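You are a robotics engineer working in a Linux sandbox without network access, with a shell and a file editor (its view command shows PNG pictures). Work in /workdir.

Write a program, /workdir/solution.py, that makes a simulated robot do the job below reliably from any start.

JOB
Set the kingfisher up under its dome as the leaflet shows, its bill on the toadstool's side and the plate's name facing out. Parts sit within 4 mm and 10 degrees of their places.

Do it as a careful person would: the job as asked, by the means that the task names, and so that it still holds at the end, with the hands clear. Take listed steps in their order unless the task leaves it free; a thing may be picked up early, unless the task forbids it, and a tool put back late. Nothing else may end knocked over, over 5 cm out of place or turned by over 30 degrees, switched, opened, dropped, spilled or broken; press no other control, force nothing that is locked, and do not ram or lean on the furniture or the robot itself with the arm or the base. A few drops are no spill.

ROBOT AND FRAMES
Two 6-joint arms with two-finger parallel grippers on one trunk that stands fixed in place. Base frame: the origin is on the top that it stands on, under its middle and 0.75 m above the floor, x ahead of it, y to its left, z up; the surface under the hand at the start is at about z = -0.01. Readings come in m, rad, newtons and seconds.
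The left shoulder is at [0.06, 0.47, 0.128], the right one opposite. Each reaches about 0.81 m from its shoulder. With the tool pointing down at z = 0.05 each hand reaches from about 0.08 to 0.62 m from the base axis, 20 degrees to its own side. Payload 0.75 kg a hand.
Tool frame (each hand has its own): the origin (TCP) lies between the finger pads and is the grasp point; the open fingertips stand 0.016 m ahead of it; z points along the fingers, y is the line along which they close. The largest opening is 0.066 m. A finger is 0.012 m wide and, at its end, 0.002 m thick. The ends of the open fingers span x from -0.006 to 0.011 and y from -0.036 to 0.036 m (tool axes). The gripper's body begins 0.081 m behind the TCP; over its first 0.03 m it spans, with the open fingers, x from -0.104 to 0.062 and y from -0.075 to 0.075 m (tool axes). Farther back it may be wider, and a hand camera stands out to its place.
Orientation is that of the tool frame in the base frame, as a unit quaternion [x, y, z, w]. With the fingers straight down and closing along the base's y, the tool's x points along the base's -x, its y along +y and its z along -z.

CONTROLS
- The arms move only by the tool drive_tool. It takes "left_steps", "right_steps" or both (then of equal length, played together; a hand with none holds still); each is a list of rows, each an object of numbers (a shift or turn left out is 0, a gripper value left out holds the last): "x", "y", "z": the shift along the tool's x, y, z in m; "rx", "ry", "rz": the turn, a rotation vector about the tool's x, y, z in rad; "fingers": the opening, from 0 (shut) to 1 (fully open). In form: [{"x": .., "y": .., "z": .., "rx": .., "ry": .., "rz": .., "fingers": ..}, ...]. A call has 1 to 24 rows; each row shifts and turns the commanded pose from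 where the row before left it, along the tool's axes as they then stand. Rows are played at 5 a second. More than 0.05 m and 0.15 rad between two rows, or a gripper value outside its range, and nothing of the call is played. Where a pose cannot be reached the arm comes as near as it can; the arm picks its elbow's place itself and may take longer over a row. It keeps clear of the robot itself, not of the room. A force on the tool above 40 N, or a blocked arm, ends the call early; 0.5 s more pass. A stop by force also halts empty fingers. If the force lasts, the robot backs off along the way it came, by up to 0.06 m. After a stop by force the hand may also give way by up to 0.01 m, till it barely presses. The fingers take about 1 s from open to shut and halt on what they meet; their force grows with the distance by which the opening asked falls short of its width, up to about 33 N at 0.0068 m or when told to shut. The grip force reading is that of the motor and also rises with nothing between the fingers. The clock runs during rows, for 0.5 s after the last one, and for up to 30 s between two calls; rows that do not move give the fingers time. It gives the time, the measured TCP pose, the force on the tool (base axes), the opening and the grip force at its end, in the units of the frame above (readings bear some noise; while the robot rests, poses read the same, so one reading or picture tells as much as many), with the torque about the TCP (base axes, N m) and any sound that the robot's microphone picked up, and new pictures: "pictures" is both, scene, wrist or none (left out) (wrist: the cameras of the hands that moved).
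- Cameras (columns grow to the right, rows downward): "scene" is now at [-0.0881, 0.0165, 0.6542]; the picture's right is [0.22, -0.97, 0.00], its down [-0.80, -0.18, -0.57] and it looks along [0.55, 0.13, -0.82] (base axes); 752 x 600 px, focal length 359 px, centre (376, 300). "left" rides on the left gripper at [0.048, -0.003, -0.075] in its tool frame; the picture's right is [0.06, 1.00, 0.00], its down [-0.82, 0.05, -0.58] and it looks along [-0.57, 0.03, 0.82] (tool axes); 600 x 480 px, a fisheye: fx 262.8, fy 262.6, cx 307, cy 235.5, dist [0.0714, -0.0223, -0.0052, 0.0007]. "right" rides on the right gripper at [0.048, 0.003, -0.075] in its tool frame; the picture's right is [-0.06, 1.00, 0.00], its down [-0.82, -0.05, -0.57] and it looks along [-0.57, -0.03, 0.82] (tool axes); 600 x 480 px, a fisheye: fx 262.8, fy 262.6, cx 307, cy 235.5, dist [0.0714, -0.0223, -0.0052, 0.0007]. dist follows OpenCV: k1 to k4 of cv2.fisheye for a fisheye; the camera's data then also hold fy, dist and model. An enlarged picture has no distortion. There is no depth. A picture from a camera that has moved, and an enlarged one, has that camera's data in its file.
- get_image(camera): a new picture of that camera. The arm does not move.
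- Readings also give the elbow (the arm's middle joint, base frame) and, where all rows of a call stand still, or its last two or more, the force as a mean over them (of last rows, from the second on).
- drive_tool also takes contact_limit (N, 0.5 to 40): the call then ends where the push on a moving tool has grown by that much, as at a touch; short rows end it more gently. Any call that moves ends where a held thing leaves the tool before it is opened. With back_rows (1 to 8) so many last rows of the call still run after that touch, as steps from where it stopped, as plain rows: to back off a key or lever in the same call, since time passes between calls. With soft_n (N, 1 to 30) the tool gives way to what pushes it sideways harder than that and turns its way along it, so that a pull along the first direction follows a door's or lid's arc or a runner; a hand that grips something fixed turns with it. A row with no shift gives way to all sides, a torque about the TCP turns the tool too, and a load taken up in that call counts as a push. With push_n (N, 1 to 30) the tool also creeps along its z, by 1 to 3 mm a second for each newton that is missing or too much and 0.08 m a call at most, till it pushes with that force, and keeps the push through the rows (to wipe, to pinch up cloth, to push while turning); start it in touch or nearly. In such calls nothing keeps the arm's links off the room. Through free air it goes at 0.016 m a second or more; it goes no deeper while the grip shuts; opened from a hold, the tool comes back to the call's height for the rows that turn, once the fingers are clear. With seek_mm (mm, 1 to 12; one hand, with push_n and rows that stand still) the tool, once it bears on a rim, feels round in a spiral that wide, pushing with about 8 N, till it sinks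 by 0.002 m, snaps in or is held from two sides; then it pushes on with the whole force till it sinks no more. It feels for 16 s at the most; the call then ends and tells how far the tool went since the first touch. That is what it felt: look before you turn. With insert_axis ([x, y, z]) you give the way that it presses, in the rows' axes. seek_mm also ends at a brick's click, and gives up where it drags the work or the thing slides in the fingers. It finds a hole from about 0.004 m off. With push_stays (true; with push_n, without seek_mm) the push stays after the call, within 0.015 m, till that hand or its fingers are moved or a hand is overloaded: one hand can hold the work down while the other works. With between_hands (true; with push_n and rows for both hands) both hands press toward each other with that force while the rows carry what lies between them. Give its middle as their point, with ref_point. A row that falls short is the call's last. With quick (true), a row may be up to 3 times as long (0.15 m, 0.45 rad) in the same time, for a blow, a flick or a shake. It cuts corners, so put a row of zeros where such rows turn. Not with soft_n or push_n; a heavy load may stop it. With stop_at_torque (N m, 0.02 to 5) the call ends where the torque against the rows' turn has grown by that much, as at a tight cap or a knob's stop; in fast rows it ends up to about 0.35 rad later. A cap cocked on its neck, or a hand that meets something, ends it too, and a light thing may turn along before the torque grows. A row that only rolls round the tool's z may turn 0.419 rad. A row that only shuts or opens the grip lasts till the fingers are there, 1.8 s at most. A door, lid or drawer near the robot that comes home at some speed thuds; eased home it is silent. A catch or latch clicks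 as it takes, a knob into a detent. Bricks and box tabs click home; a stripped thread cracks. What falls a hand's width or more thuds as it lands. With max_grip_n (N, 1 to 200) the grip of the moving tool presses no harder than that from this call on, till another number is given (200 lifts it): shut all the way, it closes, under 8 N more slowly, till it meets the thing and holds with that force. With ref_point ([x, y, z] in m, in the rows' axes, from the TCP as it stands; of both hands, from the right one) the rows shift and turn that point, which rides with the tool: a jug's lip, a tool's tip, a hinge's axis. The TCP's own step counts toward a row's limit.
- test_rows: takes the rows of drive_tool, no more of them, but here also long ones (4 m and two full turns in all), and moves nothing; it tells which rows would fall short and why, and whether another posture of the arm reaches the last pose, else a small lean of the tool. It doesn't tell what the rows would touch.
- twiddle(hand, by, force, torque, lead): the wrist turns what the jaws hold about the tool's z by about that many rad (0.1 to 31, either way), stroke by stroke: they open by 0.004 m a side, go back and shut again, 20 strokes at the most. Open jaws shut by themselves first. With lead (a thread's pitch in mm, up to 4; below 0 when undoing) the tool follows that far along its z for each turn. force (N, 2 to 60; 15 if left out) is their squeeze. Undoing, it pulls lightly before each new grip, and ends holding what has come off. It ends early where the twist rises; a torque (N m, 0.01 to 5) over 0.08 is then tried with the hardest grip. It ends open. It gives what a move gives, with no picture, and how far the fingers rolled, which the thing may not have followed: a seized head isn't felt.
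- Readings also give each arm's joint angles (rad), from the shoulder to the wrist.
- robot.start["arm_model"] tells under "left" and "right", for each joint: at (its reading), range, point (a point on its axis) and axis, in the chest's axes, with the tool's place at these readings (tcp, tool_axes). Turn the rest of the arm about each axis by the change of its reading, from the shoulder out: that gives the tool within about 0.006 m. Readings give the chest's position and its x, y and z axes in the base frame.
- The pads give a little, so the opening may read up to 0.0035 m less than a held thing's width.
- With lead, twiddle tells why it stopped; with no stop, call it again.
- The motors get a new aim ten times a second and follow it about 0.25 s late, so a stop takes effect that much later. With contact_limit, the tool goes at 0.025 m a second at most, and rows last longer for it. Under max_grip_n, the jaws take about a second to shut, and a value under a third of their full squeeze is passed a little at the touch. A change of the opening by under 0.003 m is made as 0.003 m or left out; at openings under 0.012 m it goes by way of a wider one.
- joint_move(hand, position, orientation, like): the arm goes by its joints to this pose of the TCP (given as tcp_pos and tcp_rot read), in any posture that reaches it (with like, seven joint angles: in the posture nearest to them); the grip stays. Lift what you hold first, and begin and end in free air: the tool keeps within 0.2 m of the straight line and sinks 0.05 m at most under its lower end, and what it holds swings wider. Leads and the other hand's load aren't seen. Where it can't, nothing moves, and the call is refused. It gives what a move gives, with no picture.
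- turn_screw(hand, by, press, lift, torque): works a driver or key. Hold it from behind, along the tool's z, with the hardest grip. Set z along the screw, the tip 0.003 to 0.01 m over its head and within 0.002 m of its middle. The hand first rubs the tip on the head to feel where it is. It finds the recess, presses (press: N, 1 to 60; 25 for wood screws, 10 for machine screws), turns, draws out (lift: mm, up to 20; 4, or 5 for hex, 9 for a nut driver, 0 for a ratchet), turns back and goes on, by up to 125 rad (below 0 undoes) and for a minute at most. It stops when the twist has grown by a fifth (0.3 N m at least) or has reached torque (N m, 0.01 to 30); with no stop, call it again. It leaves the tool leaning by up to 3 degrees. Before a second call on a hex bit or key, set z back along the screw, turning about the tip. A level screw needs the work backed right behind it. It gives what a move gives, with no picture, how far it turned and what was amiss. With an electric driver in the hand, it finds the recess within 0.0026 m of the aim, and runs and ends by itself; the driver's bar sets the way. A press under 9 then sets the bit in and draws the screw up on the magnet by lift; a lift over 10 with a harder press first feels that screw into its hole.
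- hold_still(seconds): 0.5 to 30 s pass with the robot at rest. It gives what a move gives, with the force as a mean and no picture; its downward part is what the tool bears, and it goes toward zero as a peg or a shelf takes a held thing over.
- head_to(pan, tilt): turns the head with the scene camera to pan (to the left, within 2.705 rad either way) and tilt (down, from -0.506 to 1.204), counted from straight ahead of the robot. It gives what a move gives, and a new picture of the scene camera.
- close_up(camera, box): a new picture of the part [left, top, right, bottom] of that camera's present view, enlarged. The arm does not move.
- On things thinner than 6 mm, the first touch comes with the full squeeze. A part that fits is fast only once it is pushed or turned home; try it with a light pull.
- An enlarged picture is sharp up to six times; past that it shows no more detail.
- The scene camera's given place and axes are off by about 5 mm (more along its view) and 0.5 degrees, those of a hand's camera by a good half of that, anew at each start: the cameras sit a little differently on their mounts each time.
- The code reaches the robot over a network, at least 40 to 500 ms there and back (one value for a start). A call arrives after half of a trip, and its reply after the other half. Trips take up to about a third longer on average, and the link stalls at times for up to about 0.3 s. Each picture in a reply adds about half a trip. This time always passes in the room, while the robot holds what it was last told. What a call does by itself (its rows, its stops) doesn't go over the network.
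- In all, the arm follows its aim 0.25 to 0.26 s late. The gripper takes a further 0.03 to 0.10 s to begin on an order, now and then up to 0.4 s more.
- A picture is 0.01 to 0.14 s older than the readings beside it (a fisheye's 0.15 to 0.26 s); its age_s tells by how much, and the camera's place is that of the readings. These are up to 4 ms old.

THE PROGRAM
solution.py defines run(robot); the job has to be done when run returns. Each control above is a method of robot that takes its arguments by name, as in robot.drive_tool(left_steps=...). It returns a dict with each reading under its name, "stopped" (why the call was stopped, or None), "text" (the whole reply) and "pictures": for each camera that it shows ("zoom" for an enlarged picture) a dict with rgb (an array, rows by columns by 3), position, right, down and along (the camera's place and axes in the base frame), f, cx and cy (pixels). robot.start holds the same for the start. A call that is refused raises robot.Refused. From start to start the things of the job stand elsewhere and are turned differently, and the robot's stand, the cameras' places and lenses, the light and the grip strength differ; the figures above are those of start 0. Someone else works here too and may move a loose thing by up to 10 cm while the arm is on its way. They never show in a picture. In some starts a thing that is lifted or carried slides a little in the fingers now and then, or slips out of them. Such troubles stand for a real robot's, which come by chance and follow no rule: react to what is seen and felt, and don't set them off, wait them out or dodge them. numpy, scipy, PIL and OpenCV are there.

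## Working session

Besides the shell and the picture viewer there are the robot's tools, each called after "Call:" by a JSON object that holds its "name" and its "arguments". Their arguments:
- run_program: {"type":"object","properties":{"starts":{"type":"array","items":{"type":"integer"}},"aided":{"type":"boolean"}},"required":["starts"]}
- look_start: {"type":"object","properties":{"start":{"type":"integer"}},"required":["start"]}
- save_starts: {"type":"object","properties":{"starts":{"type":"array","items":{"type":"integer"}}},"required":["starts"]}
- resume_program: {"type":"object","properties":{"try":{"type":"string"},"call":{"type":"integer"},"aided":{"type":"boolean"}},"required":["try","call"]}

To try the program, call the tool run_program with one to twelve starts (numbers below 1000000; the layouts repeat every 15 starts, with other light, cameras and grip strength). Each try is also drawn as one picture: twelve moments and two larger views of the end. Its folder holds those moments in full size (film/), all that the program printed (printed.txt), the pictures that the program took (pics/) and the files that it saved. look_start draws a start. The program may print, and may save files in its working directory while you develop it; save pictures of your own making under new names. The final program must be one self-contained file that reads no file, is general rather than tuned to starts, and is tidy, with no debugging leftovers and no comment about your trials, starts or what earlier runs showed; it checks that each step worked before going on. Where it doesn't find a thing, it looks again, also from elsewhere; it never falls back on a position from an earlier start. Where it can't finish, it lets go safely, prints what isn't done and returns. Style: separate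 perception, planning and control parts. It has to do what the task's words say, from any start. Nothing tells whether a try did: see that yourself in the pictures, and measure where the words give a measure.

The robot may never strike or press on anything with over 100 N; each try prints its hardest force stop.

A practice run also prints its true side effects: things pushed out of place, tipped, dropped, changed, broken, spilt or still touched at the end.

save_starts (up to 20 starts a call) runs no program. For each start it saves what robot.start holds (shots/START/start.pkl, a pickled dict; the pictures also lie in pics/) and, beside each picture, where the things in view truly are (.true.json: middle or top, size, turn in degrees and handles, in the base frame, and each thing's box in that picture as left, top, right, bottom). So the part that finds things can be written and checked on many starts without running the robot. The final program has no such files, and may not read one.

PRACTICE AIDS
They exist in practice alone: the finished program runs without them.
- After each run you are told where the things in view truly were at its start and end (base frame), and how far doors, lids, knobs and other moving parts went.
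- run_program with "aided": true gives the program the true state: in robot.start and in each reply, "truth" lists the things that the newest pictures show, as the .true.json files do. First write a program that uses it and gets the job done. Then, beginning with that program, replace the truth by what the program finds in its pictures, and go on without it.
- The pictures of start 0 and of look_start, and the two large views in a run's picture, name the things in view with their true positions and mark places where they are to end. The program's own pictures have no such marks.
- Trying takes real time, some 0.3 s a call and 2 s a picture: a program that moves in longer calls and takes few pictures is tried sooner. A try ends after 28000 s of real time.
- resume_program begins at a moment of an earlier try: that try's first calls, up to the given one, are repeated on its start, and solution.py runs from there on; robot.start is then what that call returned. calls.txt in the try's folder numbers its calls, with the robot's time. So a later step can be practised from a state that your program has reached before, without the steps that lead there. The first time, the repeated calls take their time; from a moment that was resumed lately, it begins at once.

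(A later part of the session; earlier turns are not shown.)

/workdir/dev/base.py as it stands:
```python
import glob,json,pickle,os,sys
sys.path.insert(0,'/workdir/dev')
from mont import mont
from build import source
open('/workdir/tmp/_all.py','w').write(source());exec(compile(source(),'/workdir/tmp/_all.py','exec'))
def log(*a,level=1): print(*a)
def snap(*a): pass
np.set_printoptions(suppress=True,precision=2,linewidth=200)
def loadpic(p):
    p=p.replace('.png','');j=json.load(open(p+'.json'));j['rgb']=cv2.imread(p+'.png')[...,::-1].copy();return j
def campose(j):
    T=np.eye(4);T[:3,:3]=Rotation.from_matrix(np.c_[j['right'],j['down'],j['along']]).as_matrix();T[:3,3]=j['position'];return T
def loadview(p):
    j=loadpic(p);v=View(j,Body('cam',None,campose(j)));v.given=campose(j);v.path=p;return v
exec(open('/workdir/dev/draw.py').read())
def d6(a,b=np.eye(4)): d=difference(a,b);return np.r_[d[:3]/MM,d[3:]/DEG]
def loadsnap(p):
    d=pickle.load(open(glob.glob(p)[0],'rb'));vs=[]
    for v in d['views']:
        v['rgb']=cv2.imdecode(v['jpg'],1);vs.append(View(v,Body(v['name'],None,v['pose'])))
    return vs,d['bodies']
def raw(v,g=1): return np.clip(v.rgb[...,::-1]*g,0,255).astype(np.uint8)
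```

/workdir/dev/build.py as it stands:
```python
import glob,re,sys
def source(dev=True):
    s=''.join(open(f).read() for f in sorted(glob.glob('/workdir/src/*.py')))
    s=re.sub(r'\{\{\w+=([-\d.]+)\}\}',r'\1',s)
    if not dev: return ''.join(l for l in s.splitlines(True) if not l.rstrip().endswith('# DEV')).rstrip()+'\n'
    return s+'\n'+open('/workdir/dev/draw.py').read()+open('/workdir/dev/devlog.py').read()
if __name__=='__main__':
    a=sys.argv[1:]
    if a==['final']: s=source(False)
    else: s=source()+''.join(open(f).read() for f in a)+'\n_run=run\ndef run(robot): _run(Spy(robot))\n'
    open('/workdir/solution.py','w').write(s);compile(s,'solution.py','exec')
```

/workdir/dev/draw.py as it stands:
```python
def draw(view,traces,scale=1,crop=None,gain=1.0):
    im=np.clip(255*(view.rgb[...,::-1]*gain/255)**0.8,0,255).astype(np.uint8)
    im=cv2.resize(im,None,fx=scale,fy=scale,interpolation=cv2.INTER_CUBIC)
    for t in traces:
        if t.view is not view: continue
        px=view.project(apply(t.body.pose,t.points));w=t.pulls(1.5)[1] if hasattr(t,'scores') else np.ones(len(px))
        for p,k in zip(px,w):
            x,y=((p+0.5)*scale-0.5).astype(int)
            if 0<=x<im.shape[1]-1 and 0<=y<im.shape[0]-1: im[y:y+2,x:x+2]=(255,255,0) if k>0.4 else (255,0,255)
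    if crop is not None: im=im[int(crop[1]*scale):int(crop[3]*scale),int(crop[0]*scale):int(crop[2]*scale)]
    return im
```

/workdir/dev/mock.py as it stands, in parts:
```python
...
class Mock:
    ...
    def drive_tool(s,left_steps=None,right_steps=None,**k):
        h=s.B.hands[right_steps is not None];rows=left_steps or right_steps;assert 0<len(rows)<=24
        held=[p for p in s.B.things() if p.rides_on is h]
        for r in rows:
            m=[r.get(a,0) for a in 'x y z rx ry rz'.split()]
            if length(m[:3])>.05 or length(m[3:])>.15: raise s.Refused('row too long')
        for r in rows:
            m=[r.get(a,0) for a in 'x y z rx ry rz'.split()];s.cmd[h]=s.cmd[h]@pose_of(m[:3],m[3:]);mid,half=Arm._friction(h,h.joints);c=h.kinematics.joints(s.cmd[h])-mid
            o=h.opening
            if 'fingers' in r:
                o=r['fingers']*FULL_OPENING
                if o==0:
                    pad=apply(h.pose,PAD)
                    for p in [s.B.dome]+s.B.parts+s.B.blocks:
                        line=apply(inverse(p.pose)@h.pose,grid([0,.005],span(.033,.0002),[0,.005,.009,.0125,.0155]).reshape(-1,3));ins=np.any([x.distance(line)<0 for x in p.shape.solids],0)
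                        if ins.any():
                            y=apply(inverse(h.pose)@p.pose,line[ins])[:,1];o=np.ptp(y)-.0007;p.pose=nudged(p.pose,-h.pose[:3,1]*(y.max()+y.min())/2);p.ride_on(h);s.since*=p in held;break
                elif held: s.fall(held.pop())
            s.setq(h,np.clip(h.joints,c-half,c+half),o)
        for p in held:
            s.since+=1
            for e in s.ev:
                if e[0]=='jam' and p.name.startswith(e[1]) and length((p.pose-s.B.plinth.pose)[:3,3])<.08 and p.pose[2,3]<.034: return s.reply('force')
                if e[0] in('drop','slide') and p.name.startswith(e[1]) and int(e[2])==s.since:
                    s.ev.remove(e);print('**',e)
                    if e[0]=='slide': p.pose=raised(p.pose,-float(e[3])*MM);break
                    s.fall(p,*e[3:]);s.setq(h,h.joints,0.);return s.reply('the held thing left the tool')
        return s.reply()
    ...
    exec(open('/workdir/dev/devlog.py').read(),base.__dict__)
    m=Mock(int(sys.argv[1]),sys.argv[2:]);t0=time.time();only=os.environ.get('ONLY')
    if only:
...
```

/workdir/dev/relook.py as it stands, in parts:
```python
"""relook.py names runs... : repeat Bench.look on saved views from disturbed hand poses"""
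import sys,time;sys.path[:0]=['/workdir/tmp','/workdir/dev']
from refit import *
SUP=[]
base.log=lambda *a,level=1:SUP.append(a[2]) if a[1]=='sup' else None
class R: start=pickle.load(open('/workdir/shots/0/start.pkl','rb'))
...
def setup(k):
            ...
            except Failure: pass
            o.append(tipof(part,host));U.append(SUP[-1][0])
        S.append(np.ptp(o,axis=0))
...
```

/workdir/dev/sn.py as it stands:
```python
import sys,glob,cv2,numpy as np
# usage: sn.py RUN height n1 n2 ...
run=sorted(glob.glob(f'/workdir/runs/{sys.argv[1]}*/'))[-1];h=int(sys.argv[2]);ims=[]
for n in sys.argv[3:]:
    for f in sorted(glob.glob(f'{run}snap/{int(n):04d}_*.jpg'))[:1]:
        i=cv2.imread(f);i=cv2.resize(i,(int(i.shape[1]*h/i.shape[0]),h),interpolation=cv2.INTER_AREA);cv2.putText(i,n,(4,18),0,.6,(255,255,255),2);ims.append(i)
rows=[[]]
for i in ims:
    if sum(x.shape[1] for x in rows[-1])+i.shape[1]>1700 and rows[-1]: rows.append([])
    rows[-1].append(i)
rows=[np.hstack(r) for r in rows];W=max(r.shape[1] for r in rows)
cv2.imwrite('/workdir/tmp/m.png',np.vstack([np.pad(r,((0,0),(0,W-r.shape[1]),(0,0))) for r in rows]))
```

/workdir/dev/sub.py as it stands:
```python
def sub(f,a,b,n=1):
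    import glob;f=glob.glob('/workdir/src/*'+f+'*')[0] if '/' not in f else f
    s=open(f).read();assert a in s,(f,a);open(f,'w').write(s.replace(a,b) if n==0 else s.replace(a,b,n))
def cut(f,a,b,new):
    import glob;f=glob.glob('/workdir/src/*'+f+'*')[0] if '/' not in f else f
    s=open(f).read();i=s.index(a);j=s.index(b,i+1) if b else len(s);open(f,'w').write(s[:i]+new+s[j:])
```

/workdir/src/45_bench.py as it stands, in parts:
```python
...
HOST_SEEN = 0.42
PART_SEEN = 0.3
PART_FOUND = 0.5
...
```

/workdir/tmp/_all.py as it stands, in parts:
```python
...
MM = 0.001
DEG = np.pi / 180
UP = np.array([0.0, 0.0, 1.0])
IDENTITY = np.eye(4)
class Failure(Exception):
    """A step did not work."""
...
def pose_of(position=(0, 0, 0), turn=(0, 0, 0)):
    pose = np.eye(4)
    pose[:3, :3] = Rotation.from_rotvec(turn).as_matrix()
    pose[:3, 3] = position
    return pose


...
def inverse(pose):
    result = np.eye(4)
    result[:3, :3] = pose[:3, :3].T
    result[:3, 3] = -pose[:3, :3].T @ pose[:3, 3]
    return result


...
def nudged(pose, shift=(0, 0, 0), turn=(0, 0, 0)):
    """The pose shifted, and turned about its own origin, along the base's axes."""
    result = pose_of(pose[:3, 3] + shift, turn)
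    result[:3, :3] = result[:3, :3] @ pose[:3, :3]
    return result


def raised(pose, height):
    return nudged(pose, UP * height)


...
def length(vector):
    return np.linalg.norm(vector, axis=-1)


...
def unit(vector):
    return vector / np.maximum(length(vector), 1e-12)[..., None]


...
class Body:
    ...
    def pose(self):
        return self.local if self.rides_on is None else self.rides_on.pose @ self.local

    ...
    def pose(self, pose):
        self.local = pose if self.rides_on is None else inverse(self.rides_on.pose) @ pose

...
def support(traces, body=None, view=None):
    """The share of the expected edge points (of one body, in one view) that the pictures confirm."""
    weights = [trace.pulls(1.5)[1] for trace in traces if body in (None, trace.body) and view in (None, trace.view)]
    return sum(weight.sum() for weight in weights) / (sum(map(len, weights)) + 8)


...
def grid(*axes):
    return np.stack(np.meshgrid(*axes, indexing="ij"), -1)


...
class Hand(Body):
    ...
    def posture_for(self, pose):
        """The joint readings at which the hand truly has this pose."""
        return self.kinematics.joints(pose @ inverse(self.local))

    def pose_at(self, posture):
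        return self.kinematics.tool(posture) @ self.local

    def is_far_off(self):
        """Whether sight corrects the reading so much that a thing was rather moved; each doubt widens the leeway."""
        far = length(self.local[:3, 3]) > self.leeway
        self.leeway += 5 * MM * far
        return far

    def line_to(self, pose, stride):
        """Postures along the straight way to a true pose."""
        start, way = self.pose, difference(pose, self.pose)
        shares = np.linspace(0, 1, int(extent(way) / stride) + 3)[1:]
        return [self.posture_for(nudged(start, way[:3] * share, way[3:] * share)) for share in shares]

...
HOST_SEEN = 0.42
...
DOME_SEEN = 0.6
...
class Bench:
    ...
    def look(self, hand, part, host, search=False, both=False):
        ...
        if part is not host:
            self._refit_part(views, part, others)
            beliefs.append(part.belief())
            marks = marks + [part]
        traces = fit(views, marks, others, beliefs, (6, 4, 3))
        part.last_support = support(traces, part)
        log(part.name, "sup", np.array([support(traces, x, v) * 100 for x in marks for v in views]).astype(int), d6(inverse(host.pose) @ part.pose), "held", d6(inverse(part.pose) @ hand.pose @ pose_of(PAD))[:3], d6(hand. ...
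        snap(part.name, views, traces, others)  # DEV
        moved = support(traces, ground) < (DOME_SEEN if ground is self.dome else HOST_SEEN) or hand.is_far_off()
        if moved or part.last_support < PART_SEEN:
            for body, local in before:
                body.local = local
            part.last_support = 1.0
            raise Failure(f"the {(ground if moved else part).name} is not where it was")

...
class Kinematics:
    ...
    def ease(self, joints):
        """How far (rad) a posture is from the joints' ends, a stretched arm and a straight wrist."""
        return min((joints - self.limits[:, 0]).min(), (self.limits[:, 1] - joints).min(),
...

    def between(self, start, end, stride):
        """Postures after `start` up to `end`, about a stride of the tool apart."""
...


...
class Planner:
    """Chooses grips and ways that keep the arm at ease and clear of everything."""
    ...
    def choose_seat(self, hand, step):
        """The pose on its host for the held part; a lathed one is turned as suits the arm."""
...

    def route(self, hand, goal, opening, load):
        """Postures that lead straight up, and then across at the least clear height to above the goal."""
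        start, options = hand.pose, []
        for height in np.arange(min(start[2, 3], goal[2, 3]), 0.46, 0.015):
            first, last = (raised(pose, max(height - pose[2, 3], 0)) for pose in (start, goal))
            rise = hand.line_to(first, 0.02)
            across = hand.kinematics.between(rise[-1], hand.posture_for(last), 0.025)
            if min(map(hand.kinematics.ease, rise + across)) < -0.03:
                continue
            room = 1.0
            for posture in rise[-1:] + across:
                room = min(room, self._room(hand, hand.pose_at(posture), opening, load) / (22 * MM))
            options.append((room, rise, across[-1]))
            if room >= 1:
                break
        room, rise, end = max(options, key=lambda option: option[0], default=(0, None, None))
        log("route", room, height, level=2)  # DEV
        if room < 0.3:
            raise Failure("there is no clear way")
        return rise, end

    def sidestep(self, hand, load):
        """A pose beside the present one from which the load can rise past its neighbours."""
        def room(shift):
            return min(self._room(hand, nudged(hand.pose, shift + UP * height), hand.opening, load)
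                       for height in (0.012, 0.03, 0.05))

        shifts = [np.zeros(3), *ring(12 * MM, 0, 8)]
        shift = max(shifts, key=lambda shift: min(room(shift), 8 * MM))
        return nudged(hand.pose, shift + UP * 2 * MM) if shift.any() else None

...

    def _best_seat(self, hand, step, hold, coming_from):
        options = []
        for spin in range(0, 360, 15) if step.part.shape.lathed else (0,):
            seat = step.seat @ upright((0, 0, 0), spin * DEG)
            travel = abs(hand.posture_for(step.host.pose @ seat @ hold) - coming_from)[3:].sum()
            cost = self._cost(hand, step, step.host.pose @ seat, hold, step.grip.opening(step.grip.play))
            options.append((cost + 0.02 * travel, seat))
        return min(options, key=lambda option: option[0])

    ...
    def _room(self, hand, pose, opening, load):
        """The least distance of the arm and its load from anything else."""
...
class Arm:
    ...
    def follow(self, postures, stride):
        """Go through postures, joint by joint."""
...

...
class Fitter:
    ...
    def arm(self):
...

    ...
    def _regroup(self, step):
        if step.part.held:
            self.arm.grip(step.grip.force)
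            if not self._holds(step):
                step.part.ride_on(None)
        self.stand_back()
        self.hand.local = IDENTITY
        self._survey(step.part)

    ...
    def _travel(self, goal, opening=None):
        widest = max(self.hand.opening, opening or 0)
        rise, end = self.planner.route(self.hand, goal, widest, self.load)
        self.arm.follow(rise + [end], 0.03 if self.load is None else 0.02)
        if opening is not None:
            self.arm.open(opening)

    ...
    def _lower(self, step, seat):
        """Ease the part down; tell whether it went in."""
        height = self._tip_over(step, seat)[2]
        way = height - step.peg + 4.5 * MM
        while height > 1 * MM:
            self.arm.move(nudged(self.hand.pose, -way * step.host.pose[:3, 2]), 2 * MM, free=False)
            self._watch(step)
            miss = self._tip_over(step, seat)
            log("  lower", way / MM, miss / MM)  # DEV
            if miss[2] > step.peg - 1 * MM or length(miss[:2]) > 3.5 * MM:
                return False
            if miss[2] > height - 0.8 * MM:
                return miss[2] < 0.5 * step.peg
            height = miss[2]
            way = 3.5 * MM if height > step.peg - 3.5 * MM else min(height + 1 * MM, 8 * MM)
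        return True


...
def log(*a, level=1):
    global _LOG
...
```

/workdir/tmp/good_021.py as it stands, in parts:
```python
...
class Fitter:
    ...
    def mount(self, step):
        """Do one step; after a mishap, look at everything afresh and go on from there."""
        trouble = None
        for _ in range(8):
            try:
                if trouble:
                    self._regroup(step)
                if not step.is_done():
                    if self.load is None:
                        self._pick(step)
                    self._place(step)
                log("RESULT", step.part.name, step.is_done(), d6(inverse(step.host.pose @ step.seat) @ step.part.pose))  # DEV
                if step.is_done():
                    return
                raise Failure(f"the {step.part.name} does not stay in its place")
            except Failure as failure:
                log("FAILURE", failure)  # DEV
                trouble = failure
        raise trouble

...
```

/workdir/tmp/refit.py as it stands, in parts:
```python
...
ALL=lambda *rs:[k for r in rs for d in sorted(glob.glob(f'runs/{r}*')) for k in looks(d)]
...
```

View /workdir/tmp/m.png

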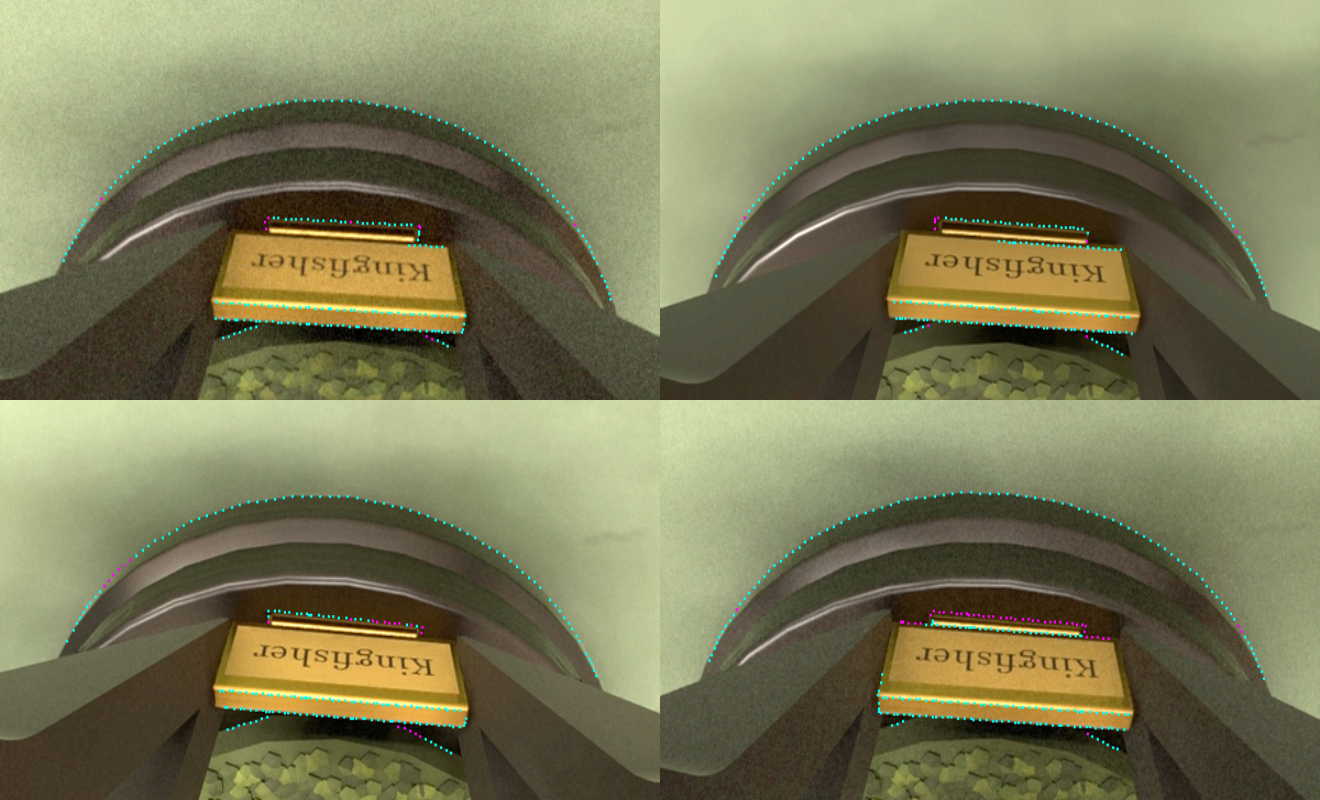

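```bash
cd /workdir && cat > tmp/a.py <<'E'
import sys;sys.path.insert(0,'dev')
from relook import *
k=[k for k in ALL('023_start19') if k['call']==286][0];k['held']=True
vs,hand,part,host=setup(k);T=hand.pose;hand.local=pose_of(np.array([6.8,2.3,2.2])*MM,np.array([.1,-.8,2.1])*DEG);hand.reading.pose=raised(T,.013)@inverse(hand.local);hand.joints=hand.posture_for(hand.pose)
pl=Planner(B);s=STEPS[-1];seat=pl.choose_seat(hand,s);goal=s.host.pose@seat@pose_of(UP*.032)@inverse(part.local);start=hand.pose
for height in np.arange(.28,.46,.015):
    first,last=(raised(p,max(height-p[2,3],0)) for p in(start,goal));rise=hand.line_to(first,.02);across=hand.kinematics.between(rise[-1],hand.posture_for(last),.025)
    print(round(height,3),(rise[-1]/DEG).round(),round(min(map(hand.kinematics.ease,rise+across)),2),round(min(pl._room(hand,hand.pose_at(q),.027,part) for q in rise[-1:]+across)/MM))
print(hand.kinematics.limits.T/DEG)
E
python3 tmp/a.py | sed 's/  */ /g'; W=150 ALL=1 dev/lg 023_start24 553 577 | grep -E "route|FAIL|seat|sup"; W=170 dev/lg 023_start18 231 248 | grep -v REPLY
```

```text
0.28 [ -61. 42. 42. -44. 59. -125.] 0.21 -36
0.295 [ -61. 43. 38. -42. 61. -128.] 0.18 -26
0.31 [ -61. 44. 33. -41. 64. -131.] 0.14 -14
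0.325 [ -61. 45. 28. -40. 67. -134.] 0.09 1
0.34 [ -61. 47. 20. -39. 71. -137.] 0.03 16
0.355 [ -61. 52. 8. -37. 76. -142.] -0.08 30
0.37 [ -61. 55. 0. -37. 81. -145.] -0.15 30
0.385 [ -61. 54. 0. -36. 82. -146.] -0.15 30
0.4 [ -61. 53. 0. -36. 82. -146.] -0.15 30
0.415 [ -61. 52. 0. -36. 83. -147.] -0.15 30
0.43 [ -61. 51. 0. -36. 84. -147.] -0.15 30
0.445 [ -61. 50. 0. -36. 85. -148.] -0.15 30
[[-175. -92.76 -9.24 -175. -105. -175. ]
 [ 175. 81.24 166.76 175. 126. 175. ]]
554 dome sup [9 71 46 87] [-1.9 3 9.5 1 -0.9 123.1] held [-1 -5 171.8] [8.3 1.8 -7.3 4.8 -15.7 -8.5] 24.80 [1 -0 -8]
554 FAILURE the dome does not go in
~555 route 1.00 0.36
562 seat dome 0.12 [-30.3 25.4 78.3 -50.3 85.2 -80.9]
~562 route 1.00 0.36
566 dome sup [11 82 41 64] [-39.3 18 157 4.8 -2.5 62.2] held [-0.8 -5.1 171.8] [-16.4 15.3 -29.9 4.2 -2 2.1] 24.40 [-10 6 -13]
566 FAILURE the plinth is not where it was
~567 route 1.00 0.30
574 seat dome 0.13 [-30.3 25.4 78.3 -50.3 85.3 -80.9]
~574 route 0.76 0.45
575 FAILURE the arm was stopped: out of reach
~576 route 0 0.45
576 FAILURE there is no clear way
~577 route 0 0.45
577 FAILURE there is no clear way
231 grip dome left 12.00 0.15 [-54.7 32.5 70.1 -39.4 55.9 -107.9] tilt -45.00
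234 dome sup [82] [0 0 0 0 0 0] held [23.6 49.8 234.5] [-1 -5.6 -10.6 2.3 2.9 -3.9] 47.00 [-7 8 -2]
237 dome sup [42] [0 0 0 0 0 0] held [18.3 -4.7 211] [25 -26.3 -11.4 10 -5.3 0.5] 47.00 [-6 8 -2]
237 FAILURE the dome is not where it was
243 plinth [344.1 150.6 20 0.8 0.1 -92.1] [('plinth', 0.8), ('stump', 0.78), ('bulrush', 0.71), ('bulrush', 0.71), ('toadstool', 0.69), ('bird', 0.68), ('plate', 0.84)]
244 groundwork block [383.1 350.7 15.9 1.1 -0 -93.5] [('groundwork block', 0.9)]
245 bird block [244.1 382 15.3 1 -0.1 -94.4] [('bird block', 0.9)]
245 leaflet [489 124.6 -10.6 -0.3 0.3 -84.6]
246 shows dome None 0.12 [277.3 -36.7 -11.9 -0 -0.3 -0]
247 shows dome None 0.82 [186 -71.8 -12.3 0.3 -0.9 0]
```

```bash
cd /workdir && python3 - <<'E'
import sys;sys.path.insert(0,'/workdir/dev')
from sub import *
cut('55_','    def route(','    def sidestep(','''    def route(self, hand, goal, opening, load):
        """Postures that lead up, and then across at the least clear height to above the goal."""
        start, rise, options = hand.pose, [], []
        least_ease = min(hand.kinematics.ease(hand.joints), 0) - 0.03
        for height in np.arange(min(start[2, 3], goal[2, 3]), 0.46, 0.015):
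            first, last = (self._reaching(hand, raised(pose, max(height - pose[2, 3], 0))) for pose in (start, goal))
            rise = rise + [first] if height > start[2, 3] else [first]
            across = [first] + hand.kinematics.between(first, last, 0.025)
            if min(map(hand.kinematics.ease, rise + across)) < least_ease:
                continue
            room = min(self._room(hand, hand.pose_at(posture), opening, load) for posture in across)
            options.append((room, rise + [last]))
            if room > 22 * MM:
                break
        room, postures = max(options, key=lambda option: option[0], default=(0, None))
        log("route", room / MM, height, level=2)  # DEV
        if room < 6 * MM:
            raise Failure("there is no clear way")
        return postures

''')
sub('55_','''    def _best_seat(''','''    @staticmethod
    def _reaching(hand, pose):
        """The posture for a pose, drawn in toward the arm's foot as far as it takes to keep the elbow bent."""
        inward = unit((hand.kinematics.shoulder - pose[:3, 3]) * (1, 1, 0))
        postures = (hand.posture_for(nudged(pose, inward * way)) for way in np.arange(0, 0.3, 0.005))
        return next((posture for posture in postures if posture[2] > 0.5), hand.posture_for(pose))

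    def _best_seat(''')
sub('70_','''        rise, end = self.planner.route(self.hand, goal, widest, self.load)
        self.arm.follow(rise + [end], 0.03 if self.load is None else 0.02)''','''        self.arm.follow(self.planner.route(self.hand, goal, widest, self.load), 0.03 if self.load is None else 0.02)''')
sub('70_','''        self.hand.local = IDENTITY
''','''        if self.load is None:
            self.hand.local = IDENTITY
''')
sub('70_','length(miss[:2]) > 3.5 * MM','length(miss[:2]) > 4.5 * MM')
sub('45_','''        moved = support(traces, ground) < (DOME_SEEN if ground is self.dome else HOST_SEEN) or hand.is_far_off()
''','''        seen = support([trace for trace in traces if trace.body in marks])
        moved = seen < (DOME_SEEN if ground is self.dome else HOST_SEEN) or hand.is_far_off()
''')
E
dev/rl dome bird; for r in runs/021* runs/023*; do grep -B3 -h "RESULT" $r/log.txt | grep " sup " | sed -E 's/.*\] (..)[a-z]* sup \[ *([^]]*)\].*/\1 \2/' | awk '{printf "%s %s/%s, ", $1,$(NF-1),$NF}'; echo; done | cut -c1-90
```

```text
dome 41 spread50 [0.03 0.01 0.06] 90 [0.1 0.03 0.16] sup [14. 19. 31.] in [ 0.73 -0.95 0.72] [0.56 0.58 0.47] 52 s bad 0
bird 49 spread50 [0.03 0.04 0.02] 90 [0.1 0.12 0.08] sup [71. 75. 82.] in [ 0.28 -0.2 0.43] [0.53 1.03 0.54] 77 s bad 0
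st 74/84, bu 81/76, bu 79/67, to 72/71, bi 69/68, pl 60/83, do 84/87, 
st 78/82, bu 79/76, bu 79/64, to 73/68, bi 64/64, pl 68/83, do 77/88, 
st 79/82, bu 82/77, bu 82/67, to 64/64, bi 53/62, pl 59/83, do 75/87, 
st 83/84, bu 85/76, bu 87/70, to 77/67, bi 73/70, pl 66/82, do 83/85, 
st 79/81, bu 85/77, bu 86/70, to 65/68, bi 72/68, pl 58/86, do 76/88, 
st 79/83, bu 85/78, bu 86/67, to 66/69, bi 74/67, pl 58/81, do 80/87, 
st 83/82, bu 85/77, bu 85/68, to 71/67, bi 72/70, pl 64/82, do 83/86, 
st 77/84, bu 86/78, bu 86/72, to 75/72, bi 70/76, pl 65/84, do 84/87, 
st 76/84, bu 86/76, bu 84/68, to 75/71, bi 49/67, pl 65/84, do 84/86, 
st 75/84, bu 85/76, bu 85/67, to 75/74, bi 51/72, pl 66/85, do 79/87, 
st 78/83, bu 80/77, bu 81/67, to 65/72, bi 49/65, pl 61/85, 
st 82/82, bu 84/75, bu 85/68, to 74/74, bi 54/68, pl 67/83, do 86/88, 
st 77/84, bu 79/78, bu 85/67, to 67/70, bi 67/70, pl 62/84, do 81/85, 
st 86/82, bu 82/76, bu 82/69, to 71/71, bi 43/62, pl 64/81, do 77/87, 
st 83/85, bu 84/76, bu 84/70, to 66/74, bi 58/77, pl 62/84, do 81/85, 
st 78/84, bu 85/76, bu 86/68, to 66/75, bi 53/68, pl 63/34, 
```

```bash
cd /workdir && sed -i '/^PART_SEEN = /d; s/HOST_SEEN/SEEN/g; s/PART_SEEN/SEEN/g' src/45_bench.py && python3 - <<'E'
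import sys;sys.path.insert(0,'/workdir/dev')
from sub import *
sub('45_','''        moved = seen <''','''        log("seen", seen, level=2)  # DEV
        moved = seen <''')
sub('/workdir/dev/relook.py',"SUP.append(a[2]) if a[1]=='sup' else None","SUP.append(a[2]) if a[1]=='sup' else SN.append(a[1]*100) if a[0]=='seen' else None\nSN=[]")
sub('/workdir/dev/relook.py',"U.append(SUP[-1][0])","U.append(SN[-1])")
E
EVERY=2 dev/rl dome plate; export OMP_NUM_THREADS=1 OPENBLAS_NUM_THREADS=1; (M=0 ONLY=01 python3 dev/mock.py 4 jam:bulrush 2>&1 | tail -8 | cut -c1-500) & (M=1 ONLY=46 python3 dev/mock.py 4 slide:bird:1:5 move:plinth:60:30:-20 2>&1 | tail -8 | cut -c1-500); wait
```

```text
dome 55 spread50 [0.04 0.01 0.05] 90 [0.11 0.04 0.22] sup [67.71 69.41 70.95] in [ 0.73 -0.95 0.72] [0.56 0.58 0.47] 68 s bad 0
plate 77 spread50 [0.02 0.01 0.02] 90 [0.13 0.13 0.19] sup [66.32 73.94 78.9 ] in [0.13 1.22 1.71] [0.89 0.97 3.23] 83 s bad 2 023_22:245 023_22:263
Stopped: the fingers missed the bird block
Not mounted: stump, bulrush
[0, 0, 0, 0, 0, 0, 0] 177 calls 56 s
== m0_mock
 | 9 bird_b l12 #0.46 t20  <20:the fingers missed the bird block> | 31 bird_b l12 #0.46 t20  <42:the fingers missed the bird block> | 53 bird_b l12 #0.46 t20  <64:the fingers missed the bird block> | 75 bird_b l12 #0.46 t20  <86:the fingers missed the bird block> | 97 bird_b l12 #0.46 t20  <108:the fingers missed the bird block> | 119 bird_b l12 #0.46 t20  <130:the fingers missed the bird block> | 141 bird_b l12 #0.46 t20  <152:the fingers missed the bird block> | 163 bird_b l12 #0.46 t20  <174:
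** ['slide', 'bird', '1', '5']
** moved plinth
Stopped: the plate is not where it was
** lies plate [ 165.6  119.     5.   111.5   20.5 -119.7]
Not mounted: plate, dome
[1, 1, 1, 1, 1, 0, 0] 239 calls 78 s
== m1_mock
 | 9 bird l12 #0.19 t10 lvvv <52:the bird is not where it was>+ | 65 plate l12 #0.16 t20  <79:the plinth is not where it was>l <102:the plate is not where it was>l <123:the plate is not where it was>l <144:the plate is not where it was>l <165:the plate is not where it was>l <186:the plate is not where it was>l <207:the plate is not where it was>l <228:the plate is not where it was>
```

```bash
cd /workdir && python3 - <<'E'
import sys;sys.path.insert(0,'/workdir/dev')
from sub import *
sub('45_','''        if moved or part.last_support < SEEN:
''','''        telling = views[-1:] if part is self.dome else views
        if moved or max(support(traces, part, view) for view in telling) < SEEN:
''')
sub('/workdir/dev/mock.py',"for p in [s.B.dome]+s.B.parts+s.B.blocks:","for p in s.B.blocks+[s.B.dome]+s.B.parts:")
sub('/workdir/dev/mock.py',"grid([0,.005],span","grid([-.002,0,.0025,.005,.007],span")
E
export OMP_NUM_THREADS=1 OPENBLAS_NUM_THREADS=1; (M=0 ONLY=01 python3 dev/mock.py 4 jam:bulrush 2>&1 | tail -8 | cut -c1-400) & (M=1 ONLY=46 python3 dev/mock.py 4 slide:bird:1:5 move:plinth:60:30:-20 2>&1 | tail -8 | cut -c1-400); wait; python3 dev/build.py
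```

```text
Stopped: the arm was stopped: force
Not mounted: bulrush
[1, 0, 0, 0, 0, 0, 0] 116 calls 30 s
== m0_mock
 | 9 bird_b l12 #0.46 t20  | 32 stump l12 #0.13 t18 lvvv+ | 67 bulrus l12 #0.01 t25 l <88:force> <89:force> <90:force> <91:force> <92:force> <93:force> <94:force> <95:force>lvvv
** ['slide', 'bird', '1', '5']
** moved plinth
Stopped: the plate is not where it was
** lies plate [ 165.6  119.     5.   111.5   20.5 -119.7]
Not mounted: plate, dome
[1, 1, 1, 1, 1, 0, 0] 239 calls 80 s
== m1_mock
 | 9 bird l12 #0.19 t10 lvvv <52:the bird is not where it was>+ | 65 plate l12 #0.16 t20  <79:the plinth is not where it was>l <102:the plate is not where it was>l <123:the plate is not where it was>l <144:the plate is not where it was>l <165:the plate is not where it was>l <186:the plate is not where it was>l <207:the plate is not where it was>l <228:the plate is not where it was>
```

```bash
cd /workdir && W=120 dev/lg m1_mock 95 102 | grep sup;  W=120 dev/lg m1_mock 48 52 | grep sup; python3 dev/sn.py m1_mock 300 102
```

```text
95 plate sup [74 0 28 49] [0.2 -79.1 19 0.1 -0 -0.1] held [-0 0.3 10.6] [-2.8 -0.7 6.7 0.6 -1.4 0] 44.50 [0 0 0]
97 plate sup [73 0 55 50] [0.1 -78.8 12.1 0.1 0 0] held [-0 0.3 10.5] [-2.8 -0.7 6.7 0.6 -1.4 0] 44.50 [0 0 0]
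100 plate sup [78 79 0 0 72 0 50 0] [0.1 -78.8 4.6 -0.2 0.1 -0] held [-0 0.3 10.5] [-3.1 -0.7 6.6 0.6 -1.2 0] 44.50 [0 0
102 plate sup [67 0 70 40] [0.1 -78.9 -2.6 -0.6 0 -0] held [-0 0.2 10.6] [-3.1 -0.7 6.6 0.6 -1.2 0] 44.50 [0 0 0]
48 bird sup [87 78 31 14 0 0 60 45] [-0.8 -1.2 32.2 0.9 -0.5 -0.9] held [-21.1 -0 62.3] [-2.8 -1.4 7.1 0.4 -1.4 -0.4] 21
52 bird sup [74 77 21 28 0 0 13 14] [0 -0.1 32.9 1.3 0.6 0.1] held [-27.7 0.1 106.8] [-3 -1.2 7.1 0.5 -1.3 -0.2] 31.00 [
```

View /workdir/tmp/m.png

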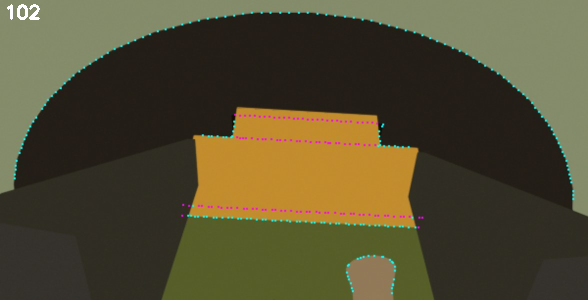

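```bash
cd /workdir && sed -i "s/^    m=Mock(int/    base.SEEN=.25;m=Mock(int/" dev/mock.py && python3 dev/build.py; cp solution.py tmp/sol_024.py
```

```text
(no output)
```

Call:
{"name": "run_program", "arguments": {"starts": [19,24,25,26,27,28,29,30]}}

```text
start 19: the program ran to its end; ended at 464 s after 349 calls; force stops 0; side effects: none; picture: runs/024_start19/film.png
truly, at the start (base frame, m): stump middle [0.152, 0.361, 0.031], turned -115.0 degrees; bulrush middle [0.357, 0.343, 0.065], turned -111.0 degrees; bulrush middle [0.336, 0.287, 0.065], turned -111.0 degrees; toadstool middle [0.314, 0.231, 0.032], turned -111.0 degrees; wired kingfisher middle [0.126, 0.308, 0.05], turned -115.0 degrees; kingfisher plate middle [0.088, 0.226, 0.027], turned -115.0 degrees; knobbed dome middle [0.254, -0.141, 0.093], turned -66.0 degrees; groundwork block middle [0.336, 0.287, 0.01], turned -111.0 degrees; bird block middle [0.12, 0.293, 0.01], turned -115.0 degrees; kingfisher leaflet middle [0.558, 0.19, 0.131], turned -79.0 degrees; mossy plinth middle [0.303, 0.068, 0.013], turned -84.0 degrees
truly, at the end (base frame, m): stump middle [0.304, 0.062, 0.037], turned -85.0 degrees; bulrush middle [0.342, 0.046, 0.071], turned -157.0 degrees; bulrush middle [0.337, 0.094, 0.071], turned -131.0 degrees; toadstool middle [0.263, 0.084, 0.038], turned -129.0 degrees; wired kingfisher middle [0.303, 0.078, 0.088], turned -85.0 degrees; kingfisher plate middle [0.226, 0.06, 0.026], turned -83.0 degrees; knobbed dome middle [0.305, 0.067, 0.116], turned -56.0 degrees; groundwork block middle [0.336, 0.287, 0.01], turned -112.0 degrees; bird block middle [0.136, 0.272, 0.01], turned -114.0 degrees
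The kingfisher stands under its dome.

start 24: the program ran to its end; ended at 580 s after 441 calls; force stops 0; side effects: none; picture: runs/024_start24/film.png
truly, at the start (base frame, m): stump middle [0.22, 0.447, 0.03], turned -97.0 degrees; bulrush middle [0.387, 0.37, 0.064], turned -130.0 degrees; bulrush middle [0.348, 0.324, 0.064], turned -130.0 degrees; toadstool middle [0.309, 0.278, 0.031], turned -130.0 degrees; wired kingfisher middle [0.213, 0.388, 0.049], turned -97.0 degrees; kingfisher plate middle [0.203, 0.298, 0.026], turned -97.0 degrees; knobbed dome middle [0.262, -0.104, 0.092], turned -126.0 degrees; groundwork block middle [0.348, 0.324, 0.009], turned -130.0 degrees; bird block middle [0.212, 0.373, 0.009], turned -97.0 degrees; mossy plinth middle [0.334, 0.132, 0.012], turned -92.0 degrees; kingfisher leaflet middle [0.578, 0.14, 0.13], turned -93.0 degrees
truly, at the end (base frame, m): stump middle [0.333, 0.126, 0.036], turned -92.0 degrees; bulrush middle [0.369, 0.105, 0.07], turned -166.0 degrees; bulrush middle [0.371, 0.152, 0.07], turned -151.0 degrees; toadstool middle [0.297, 0.153, 0.037], turned -137.0 degrees; wired kingfisher middle [0.334, 0.142, 0.087], turned -92.0 degrees; kingfisher plate middle [0.256, 0.135, 0.025], turned -91.0 degrees; knobbed dome middle [0.334, 0.132, 0.115], turned -98.0 degrees; bird block middle [0.212, 0.373, 0.009], turned -97.0 degrees; groundwork block middle [0.349, 0.324, 0.009], turned -130.0 degrees
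The kingfisher stands under its dome.

start 25: the program ran to its end; ended at 488 s after 360 calls; force stops 0; side effects: none; picture: runs/024_start25/film.png
truly, at the start (base frame, m): stump middle [0.189, 0.361, 0.028], turned -90.0 degrees; bulrush middle [0.375, 0.385, 0.063], turned -124.0 degrees; bulrush middle [0.341, 0.336, 0.063], turned -124.0 degrees; toadstool middle [0.307, 0.286, 0.029], turned -124.0 degrees; wired kingfisher middle [0.189, 0.302, 0.047], turned -90.0 degrees; kingfisher plate middle [0.188, 0.211, 0.024], turned -90.0 degrees; knobbed dome middle [0.285, -0.086, 0.09], turned -78.0 degrees; groundwork block middle [0.341, 0.336, 0.008], turned -124.0 degrees; bird block middle [0.189, 0.286, 0.008], turned -90.0 degrees; mossy plinth middle [0.323, 0.117, 0.011], turned -95.0 degrees; kingfisher leaflet middle [0.578, 0.112, 0.128], turned -101.0 degrees
truly, at the end (base frame, m): stump middle [0.323, 0.111, 0.034], turned -95.0 degrees; bulrush middle [0.357, 0.088, 0.069], turned -153.0 degrees; bulrush middle [0.361, 0.135, 0.069], turned -140.0 degrees; toadstool middle [0.287, 0.14, 0.035], turned -139.0 degrees; wired kingfisher middle [0.324, 0.127, 0.085], turned -95.0 degrees; kingfisher plate middle [0.245, 0.124, 0.023], turned -94.0 degrees; knobbed dome middle [0.323, 0.116, 0.113], turned -85.0 degrees; groundwork block middle [0.341, 0.337, 0.008], turned -125.0 degrees; bird block middle [0.188, 0.289, 0.008], turned -91.0 degrees
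The kingfisher stands under its dome.

start 26: the program ran to its end; ended at 474 s after 297 calls; force stops 0; side effects: none; picture: runs/024_start26/film.png
truly, at the start (base frame, m): stump middle [0.206, 0.464, 0.03], turned -82.0 degrees; bulrush middle [0.336, 0.422, 0.064], turned -87.0 degrees; bulrush middle [0.339, 0.363, 0.064], turned -87.0 degrees; toadstool middle [0.342, 0.303, 0.031], turned -87.0 degrees; wired kingfisher middle [0.213, 0.405, 0.049], turned -82.0 degrees; kingfisher plate middle [0.225, 0.315, 0.026], turned -82.0 degrees; knobbed dome middle [0.284, -0.04, 0.092], turned -81.0 degrees; groundwork block middle [0.339, 0.363, 0.009], turned -87.0 degrees; bird block middle [0.215, 0.39, 0.009], turned -82.0 degrees; kingfisher leaflet middle [0.593, 0.25, 0.13], turned -79.0 degrees; mossy plinth middle [0.284, 0.156, 0.012], turned -84.0 degrees
truly, at the end (base frame, m): stump middle [0.284, 0.15, 0.036], turned -84.0 degrees; bulrush middle [0.323, 0.134, 0.07], turned -144.0 degrees; bulrush middle [0.318, 0.182, 0.07], turned -114.0 degrees; toadstool middle [0.245, 0.173, 0.037], turned -104.0 degrees; wired kingfisher middle [0.283, 0.166, 0.087], turned -84.0 degrees; kingfisher plate middle [0.206, 0.148, 0.025], turned -83.0 degrees; knobbed dome middle [0.285, 0.156, 0.115], turned -58.0 degrees; groundwork block middle [0.338, 0.36, 0.009], turned -88.0 degrees; bird block middle [0.213, 0.395, 0.009], turned -83.0 degrees; kingfisher leaflet middle [0.593, 0.25, 0.13], turned -79.0 degrees
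The kingfisher stands under its dome.

start 27: the program ran to its end; ended at 478 s after 304 calls; force stops 0; side effects: none; picture: runs/024_start27/film.png
truly, at the start (base frame, m): stump middle [0.135, 0.273, 0.027], turned -90.0 degrees; bulrush middle [0.306, 0.347, 0.062], turned -81.0 degrees; bulrush middle [0.316, 0.288, 0.062], turned -81.0 degrees; toadstool middle [0.325, 0.228, 0.028], turned -81.0 degrees; wired kingfisher middle [0.135, 0.213, 0.046], turned -90.0 degrees; kingfisher plate middle [0.135, 0.123, 0.023], turned -90.0 degrees; knobbed dome middle [0.251, -0.141, 0.089], turned -75.0 degrees; groundwork block middle [0.316, 0.288, 0.007], turned -81.0 degrees; kingfisher leaflet middle [0.542, 0.185, 0.127], turned -97.0 degrees; bird block middle [0.135, 0.198, 0.007], turned -90.0 degrees
truly, at the end (base frame, m): stump middle [0.302, 0.072, 0.033], turned -85.0 degrees; bulrush middle [0.34, 0.055, 0.068], turned -116.0 degrees; bulrush middle [0.336, 0.103, 0.068], turned -101.0 degrees; toadstool middle [0.262, 0.095, 0.034], turned -102.0 degrees; wired kingfisher middle [0.301, 0.087, 0.084], turned -85.0 degrees; kingfisher plate middle [0.224, 0.072, 0.022], turned -85.0 degrees; knobbed dome middle [0.304, 0.077, 0.112], turned -55.0 degrees; groundwork block middle [0.315, 0.288, 0.007], turned -81.0 degrees; kingfisher leaflet middle [0.542, 0.185, 0.127], turned -97.0 degrees
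The kingfisher stands under its dome.

start 28: the program ran to its end; ended at 431 s after 289 calls; force stops 0; side effects: none; picture: runs/024_start28/film.png
truly, at the start (base frame, m): stump middle [0.139, 0.291, 0.029], turned -103.0 degrees; bulrush middle [0.319, 0.295, 0.063], turned -53.0 degrees; bulrush middle [0.355, 0.247, 0.063], turned -53.0 degrees; toadstool middle [0.392, 0.199, 0.03], turned -53.0 degrees; wired kingfisher middle [0.126, 0.234, 0.048], turned -103.0 degrees; kingfisher plate middle [0.106, 0.145, 0.025], turned -103.0 degrees; knobbed dome middle [0.236, -0.162, 0.091], turned -79.0 degrees; groundwork block middle [0.355, 0.247, 0.008], turned -53.0 degrees; bird block middle [0.122, 0.218, 0.008], turned -103.0 degrees; mossy plinth middle [0.315, 0.031, 0.011], turned -88.0 degrees
truly, at the end (base frame, m): stump middle [0.316, 0.025, 0.035], turned -88.0 degrees; bulrush middle [0.352, 0.007, 0.069], turned -72.0 degrees; bulrush middle [0.351, 0.054, 0.069], turned -73.0 degrees; toadstool middle [0.277, 0.05, 0.036], turned -73.0 degrees; wired kingfisher middle [0.315, 0.041, 0.086], turned -88.0 degrees; kingfisher plate middle [0.237, 0.028, 0.024], turned -87.0 degrees; knobbed dome middle [0.315, 0.032, 0.114], turned -75.0 degrees; groundwork block middle [0.355, 0.247, 0.008], turned -53.0 degrees
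The kingfisher stands under its dome.

start 29: the program ran to its end; ended at 472 s after 323 calls; force stops 0; side effects: none; picture: runs/024_start29/film.png
truly, at the start (base frame, m): stump middle [0.219, 0.452, 0.027], turned -76.0 degrees; bulrush middle [0.464, 0.429, 0.061], turned -127.0 degrees; bulrush middle [0.428, 0.381, 0.061], turned -127.0 degrees; toadstool middle [0.393, 0.333, 0.028], turned -127.0 degrees; wired kingfisher middle [0.233, 0.395, 0.046], turned -76.0 degrees; kingfisher plate middle [0.255, 0.307, 0.023], turned -76.0 degrees; knobbed dome middle [0.28, -0.055, 0.089], turned -86.0 degrees; bird block middle [0.237, 0.379, 0.006], turned -76.0 degrees; groundwork block middle [0.428, 0.381, 0.006], turned -127.0 degrees; mossy plinth middle [0.333, 0.145, 0.009], turned -91.0 degrees; kingfisher leaflet middle [0.633, 0.239, 0.127], turned -88.0 degrees
truly, at the end (base frame, m): stump middle [0.333, 0.14, 0.033], turned -91.0 degrees; bulrush middle [0.369, 0.118, 0.067], turned -167.0 degrees; bulrush middle [0.37, 0.167, 0.067], turned -151.0 degrees; toadstool middle [0.296, 0.166, 0.034], turned -137.0 degrees; wired kingfisher middle [0.333, 0.155, 0.084], turned -91.0 degrees; kingfisher plate middle [0.255, 0.147, 0.022], turned -91.0 degrees; knobbed dome middle [0.333, 0.146, 0.112], turned -72.0 degrees; bird block middle [0.237, 0.38, 0.006], turned -76.0 degrees; groundwork block middle [0.429, 0.381, 0.006], turned -126.0 degrees
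The kingfisher stands under its dome.

start 30: the program ran to its end; ended at 425 s after 300 calls; force stops 0; side effects: none; picture: runs/024_start30/film.png
truly, at the start (base frame, m): stump middle [0.17, 0.345, 0.024], turned -101.0 degrees; bulrush middle [0.326, 0.369, 0.058], turned -109.0 degrees; bulrush middle [0.306, 0.312, 0.058], turned -109.0 degrees; toadstool middle [0.287, 0.255, 0.025], turned -109.0 degrees; wired kingfisher middle [0.159, 0.287, 0.043], turned -101.0 degrees; kingfisher plate middle [0.142, 0.197, 0.02], turned -101.0 degrees; knobbed dome middle [0.246, -0.123, 0.086], turned -120.0 degrees; groundwork block middle [0.306, 0.312, 0.003], turned -109.0 degrees; bird block middle [0.156, 0.271, 0.003], turned -101.0 degrees
truly, at the end (base frame, m): stump middle [0.335, 0.094, 0.03], turned -94.0 degrees; bulrush middle [0.369, 0.071, 0.064], turned -139.0 degrees; bulrush middle [0.372, 0.119, 0.064], turned -124.0 degrees; toadstool middle [0.298, 0.122, 0.031], turned -123.0 degrees; wired kingfisher middle [0.336, 0.109, 0.081], turned -94.0 degrees; kingfisher plate middle [0.257, 0.105, 0.019], turned -94.0 degrees; knobbed dome middle [0.335, 0.1, 0.109], turned -108.0 degrees; groundwork block middle [0.307, 0.312, 0.003], turned -109.0 degrees; bird block middle [0.157, 0.271, 0.003], turned -101.0 degrees
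The kingfisher stands under its dome.
```

```bash
cd /workdir && dev/sm 024; dev/slides 024
```

```text
== 024_start19
 | 9 bird_b l12 #0.46 t20  | 33 stump l12 #0.16 t8 lvvv+ | 67 bulrus l12 #0.00 t25 llvvv+ | 108 bulrus l12 #0.01 t25 lvlvvv+ | 160 toadst l12 #0.11 t20 lvvvvv+ | 201 bird l12 #0.11 t20 lvv+ | 245 plate l12 #0.15 t30 llvvlvvv+ | 298 dome l12 #0.27 t-55 lvvvv+
== 024_start24
 | 9 stump l12 #0.16 t18 lvvv+ | 45 bulrus l12 #0.01 t25 lvvv+ | 81 bulrus l12 #0.01 t25 lvvvv+ | 117 toadst l12 #0.11 t20 lvvv+ | 152 bird l12 #0.26 t-10 lvvv+ | 199 plate l12 #0.16 t10 lvvlvvlvvllvvlvvllvv <294:the plate does not go in>lvvllvv+ | 343 dome l12 #0.21 t-45 lvvllvlvv+
== 024_start25
 | 10 stump l12 #0.26 t8 lvvlvvv+ | 58 bulrus l12 #0.01 t25 lvvv+ | 91 bulrus l12 #0.01 t25 llvlvvv+ | 148 toadst l12 #0.13 t20 lvvv+ | 187 bird l12 #0.19 t-10 lvvv+ | 234 plate l12 #0.49 t10 lvvv+ | 277 dome l12 #0.15 t-45 lvllvllvv+
== 024_start26
 | 9 stump l12 #0.27 t-28 lvvv+ | 43 bulrus l12 #0.05 t25 lvvv+ | 85 bulrus l12 #0.01 t25 lvvv+ | 126 toadst l12 #0.11 t20 lvvv+ | 169 bird l12 #0.19 t-10 lvvv+ | 219 plate l12 #0.27 t10 lvvv+ | 251 dome l12 #0.11 t-45 lvv+
== 024_start27
 | 9 stump l12 #0.06 t18 lvvv+ | 48 bulrus l12 #0.01 t25 lvvv+ | 86 bulrus l12 #0.01 t25 lvvv+ | 120 toadst l12 #0.12 t20 lvvv+ | 152 bird l12 #0.04 t20 lvvv+ | 193 plate l12 #0.21 t10 llvvllvvvv+ | 250 dome l12 #0.25 t-55 lvvv+
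== 024_start28
 | 9 stump l12 #0.10 t18 lvvv+ | 50 bulrus l12 #0.01 t25 lvv+ | 87 bulrus l12 #0.01 t25 lvvv+ | 122 toadst l12 #0.10 t20 lvvvv+ | 157 bird l12 #0.12 t20 lvv+ | 200 plate l12 #0.18 t10 lvvv+ | 231 dome l12 #0.38 t-55 llvv+
== 024_start29
 | 9 stump l12 #0.20 t18 lvvv+ | 46 bulrus l12 #0.01 t25 lvvv+ | 80 bulrus l12 #0.02 t25 lvvv+ | 112 toadst l12 #0.10 t20 lvvlvvv+ | 157 bird l12 #0.09 t20 lvvv+ | 200 plate l12 #0.13 t10  <204:the bird block is not where it was> | 215 plate l12 #0.13 t10 lvvllvvv+ | 266 dome l12 #0.12 t-45 lvlvv+
== 024_start30
 | 9 stump l12 #0.21 t8 lvvllvvv+ | 66 bulrus l12 #0.01 t25 llvvv+ | 107 bulrus l12 #0.01 t25 lvvv+ | 142 toadst l12 #0.12 t20 lvvv+ | 174 bird l12 #0.09 t20 lvvvv+ | 217 plate l12 #0.16 t10 lvvv+ | 250 dome l12 #0.20 t-55 lvv+
024_start19 jump 17mm 5deg  173:toadstool[-1.6 -3.1 2.8]Pz18 175:toadstool[ 0.6 2.9 -3.4]Hz52
024_start24 jump 17mm 4deg 
024_start25 jump 26mm 7deg 
024_start26 jump 18mm 9deg  275:dome[-0. 0. 4.1]Hz65
024_start27 jump 19mm 4deg 
024_start28 jump 4mm 3deg  136:toadstool[ 1.7 0.5 -2.6]Hz51
024_start29 jump 33mm 7deg 
024_start30 jump 14mm 4deg 
```

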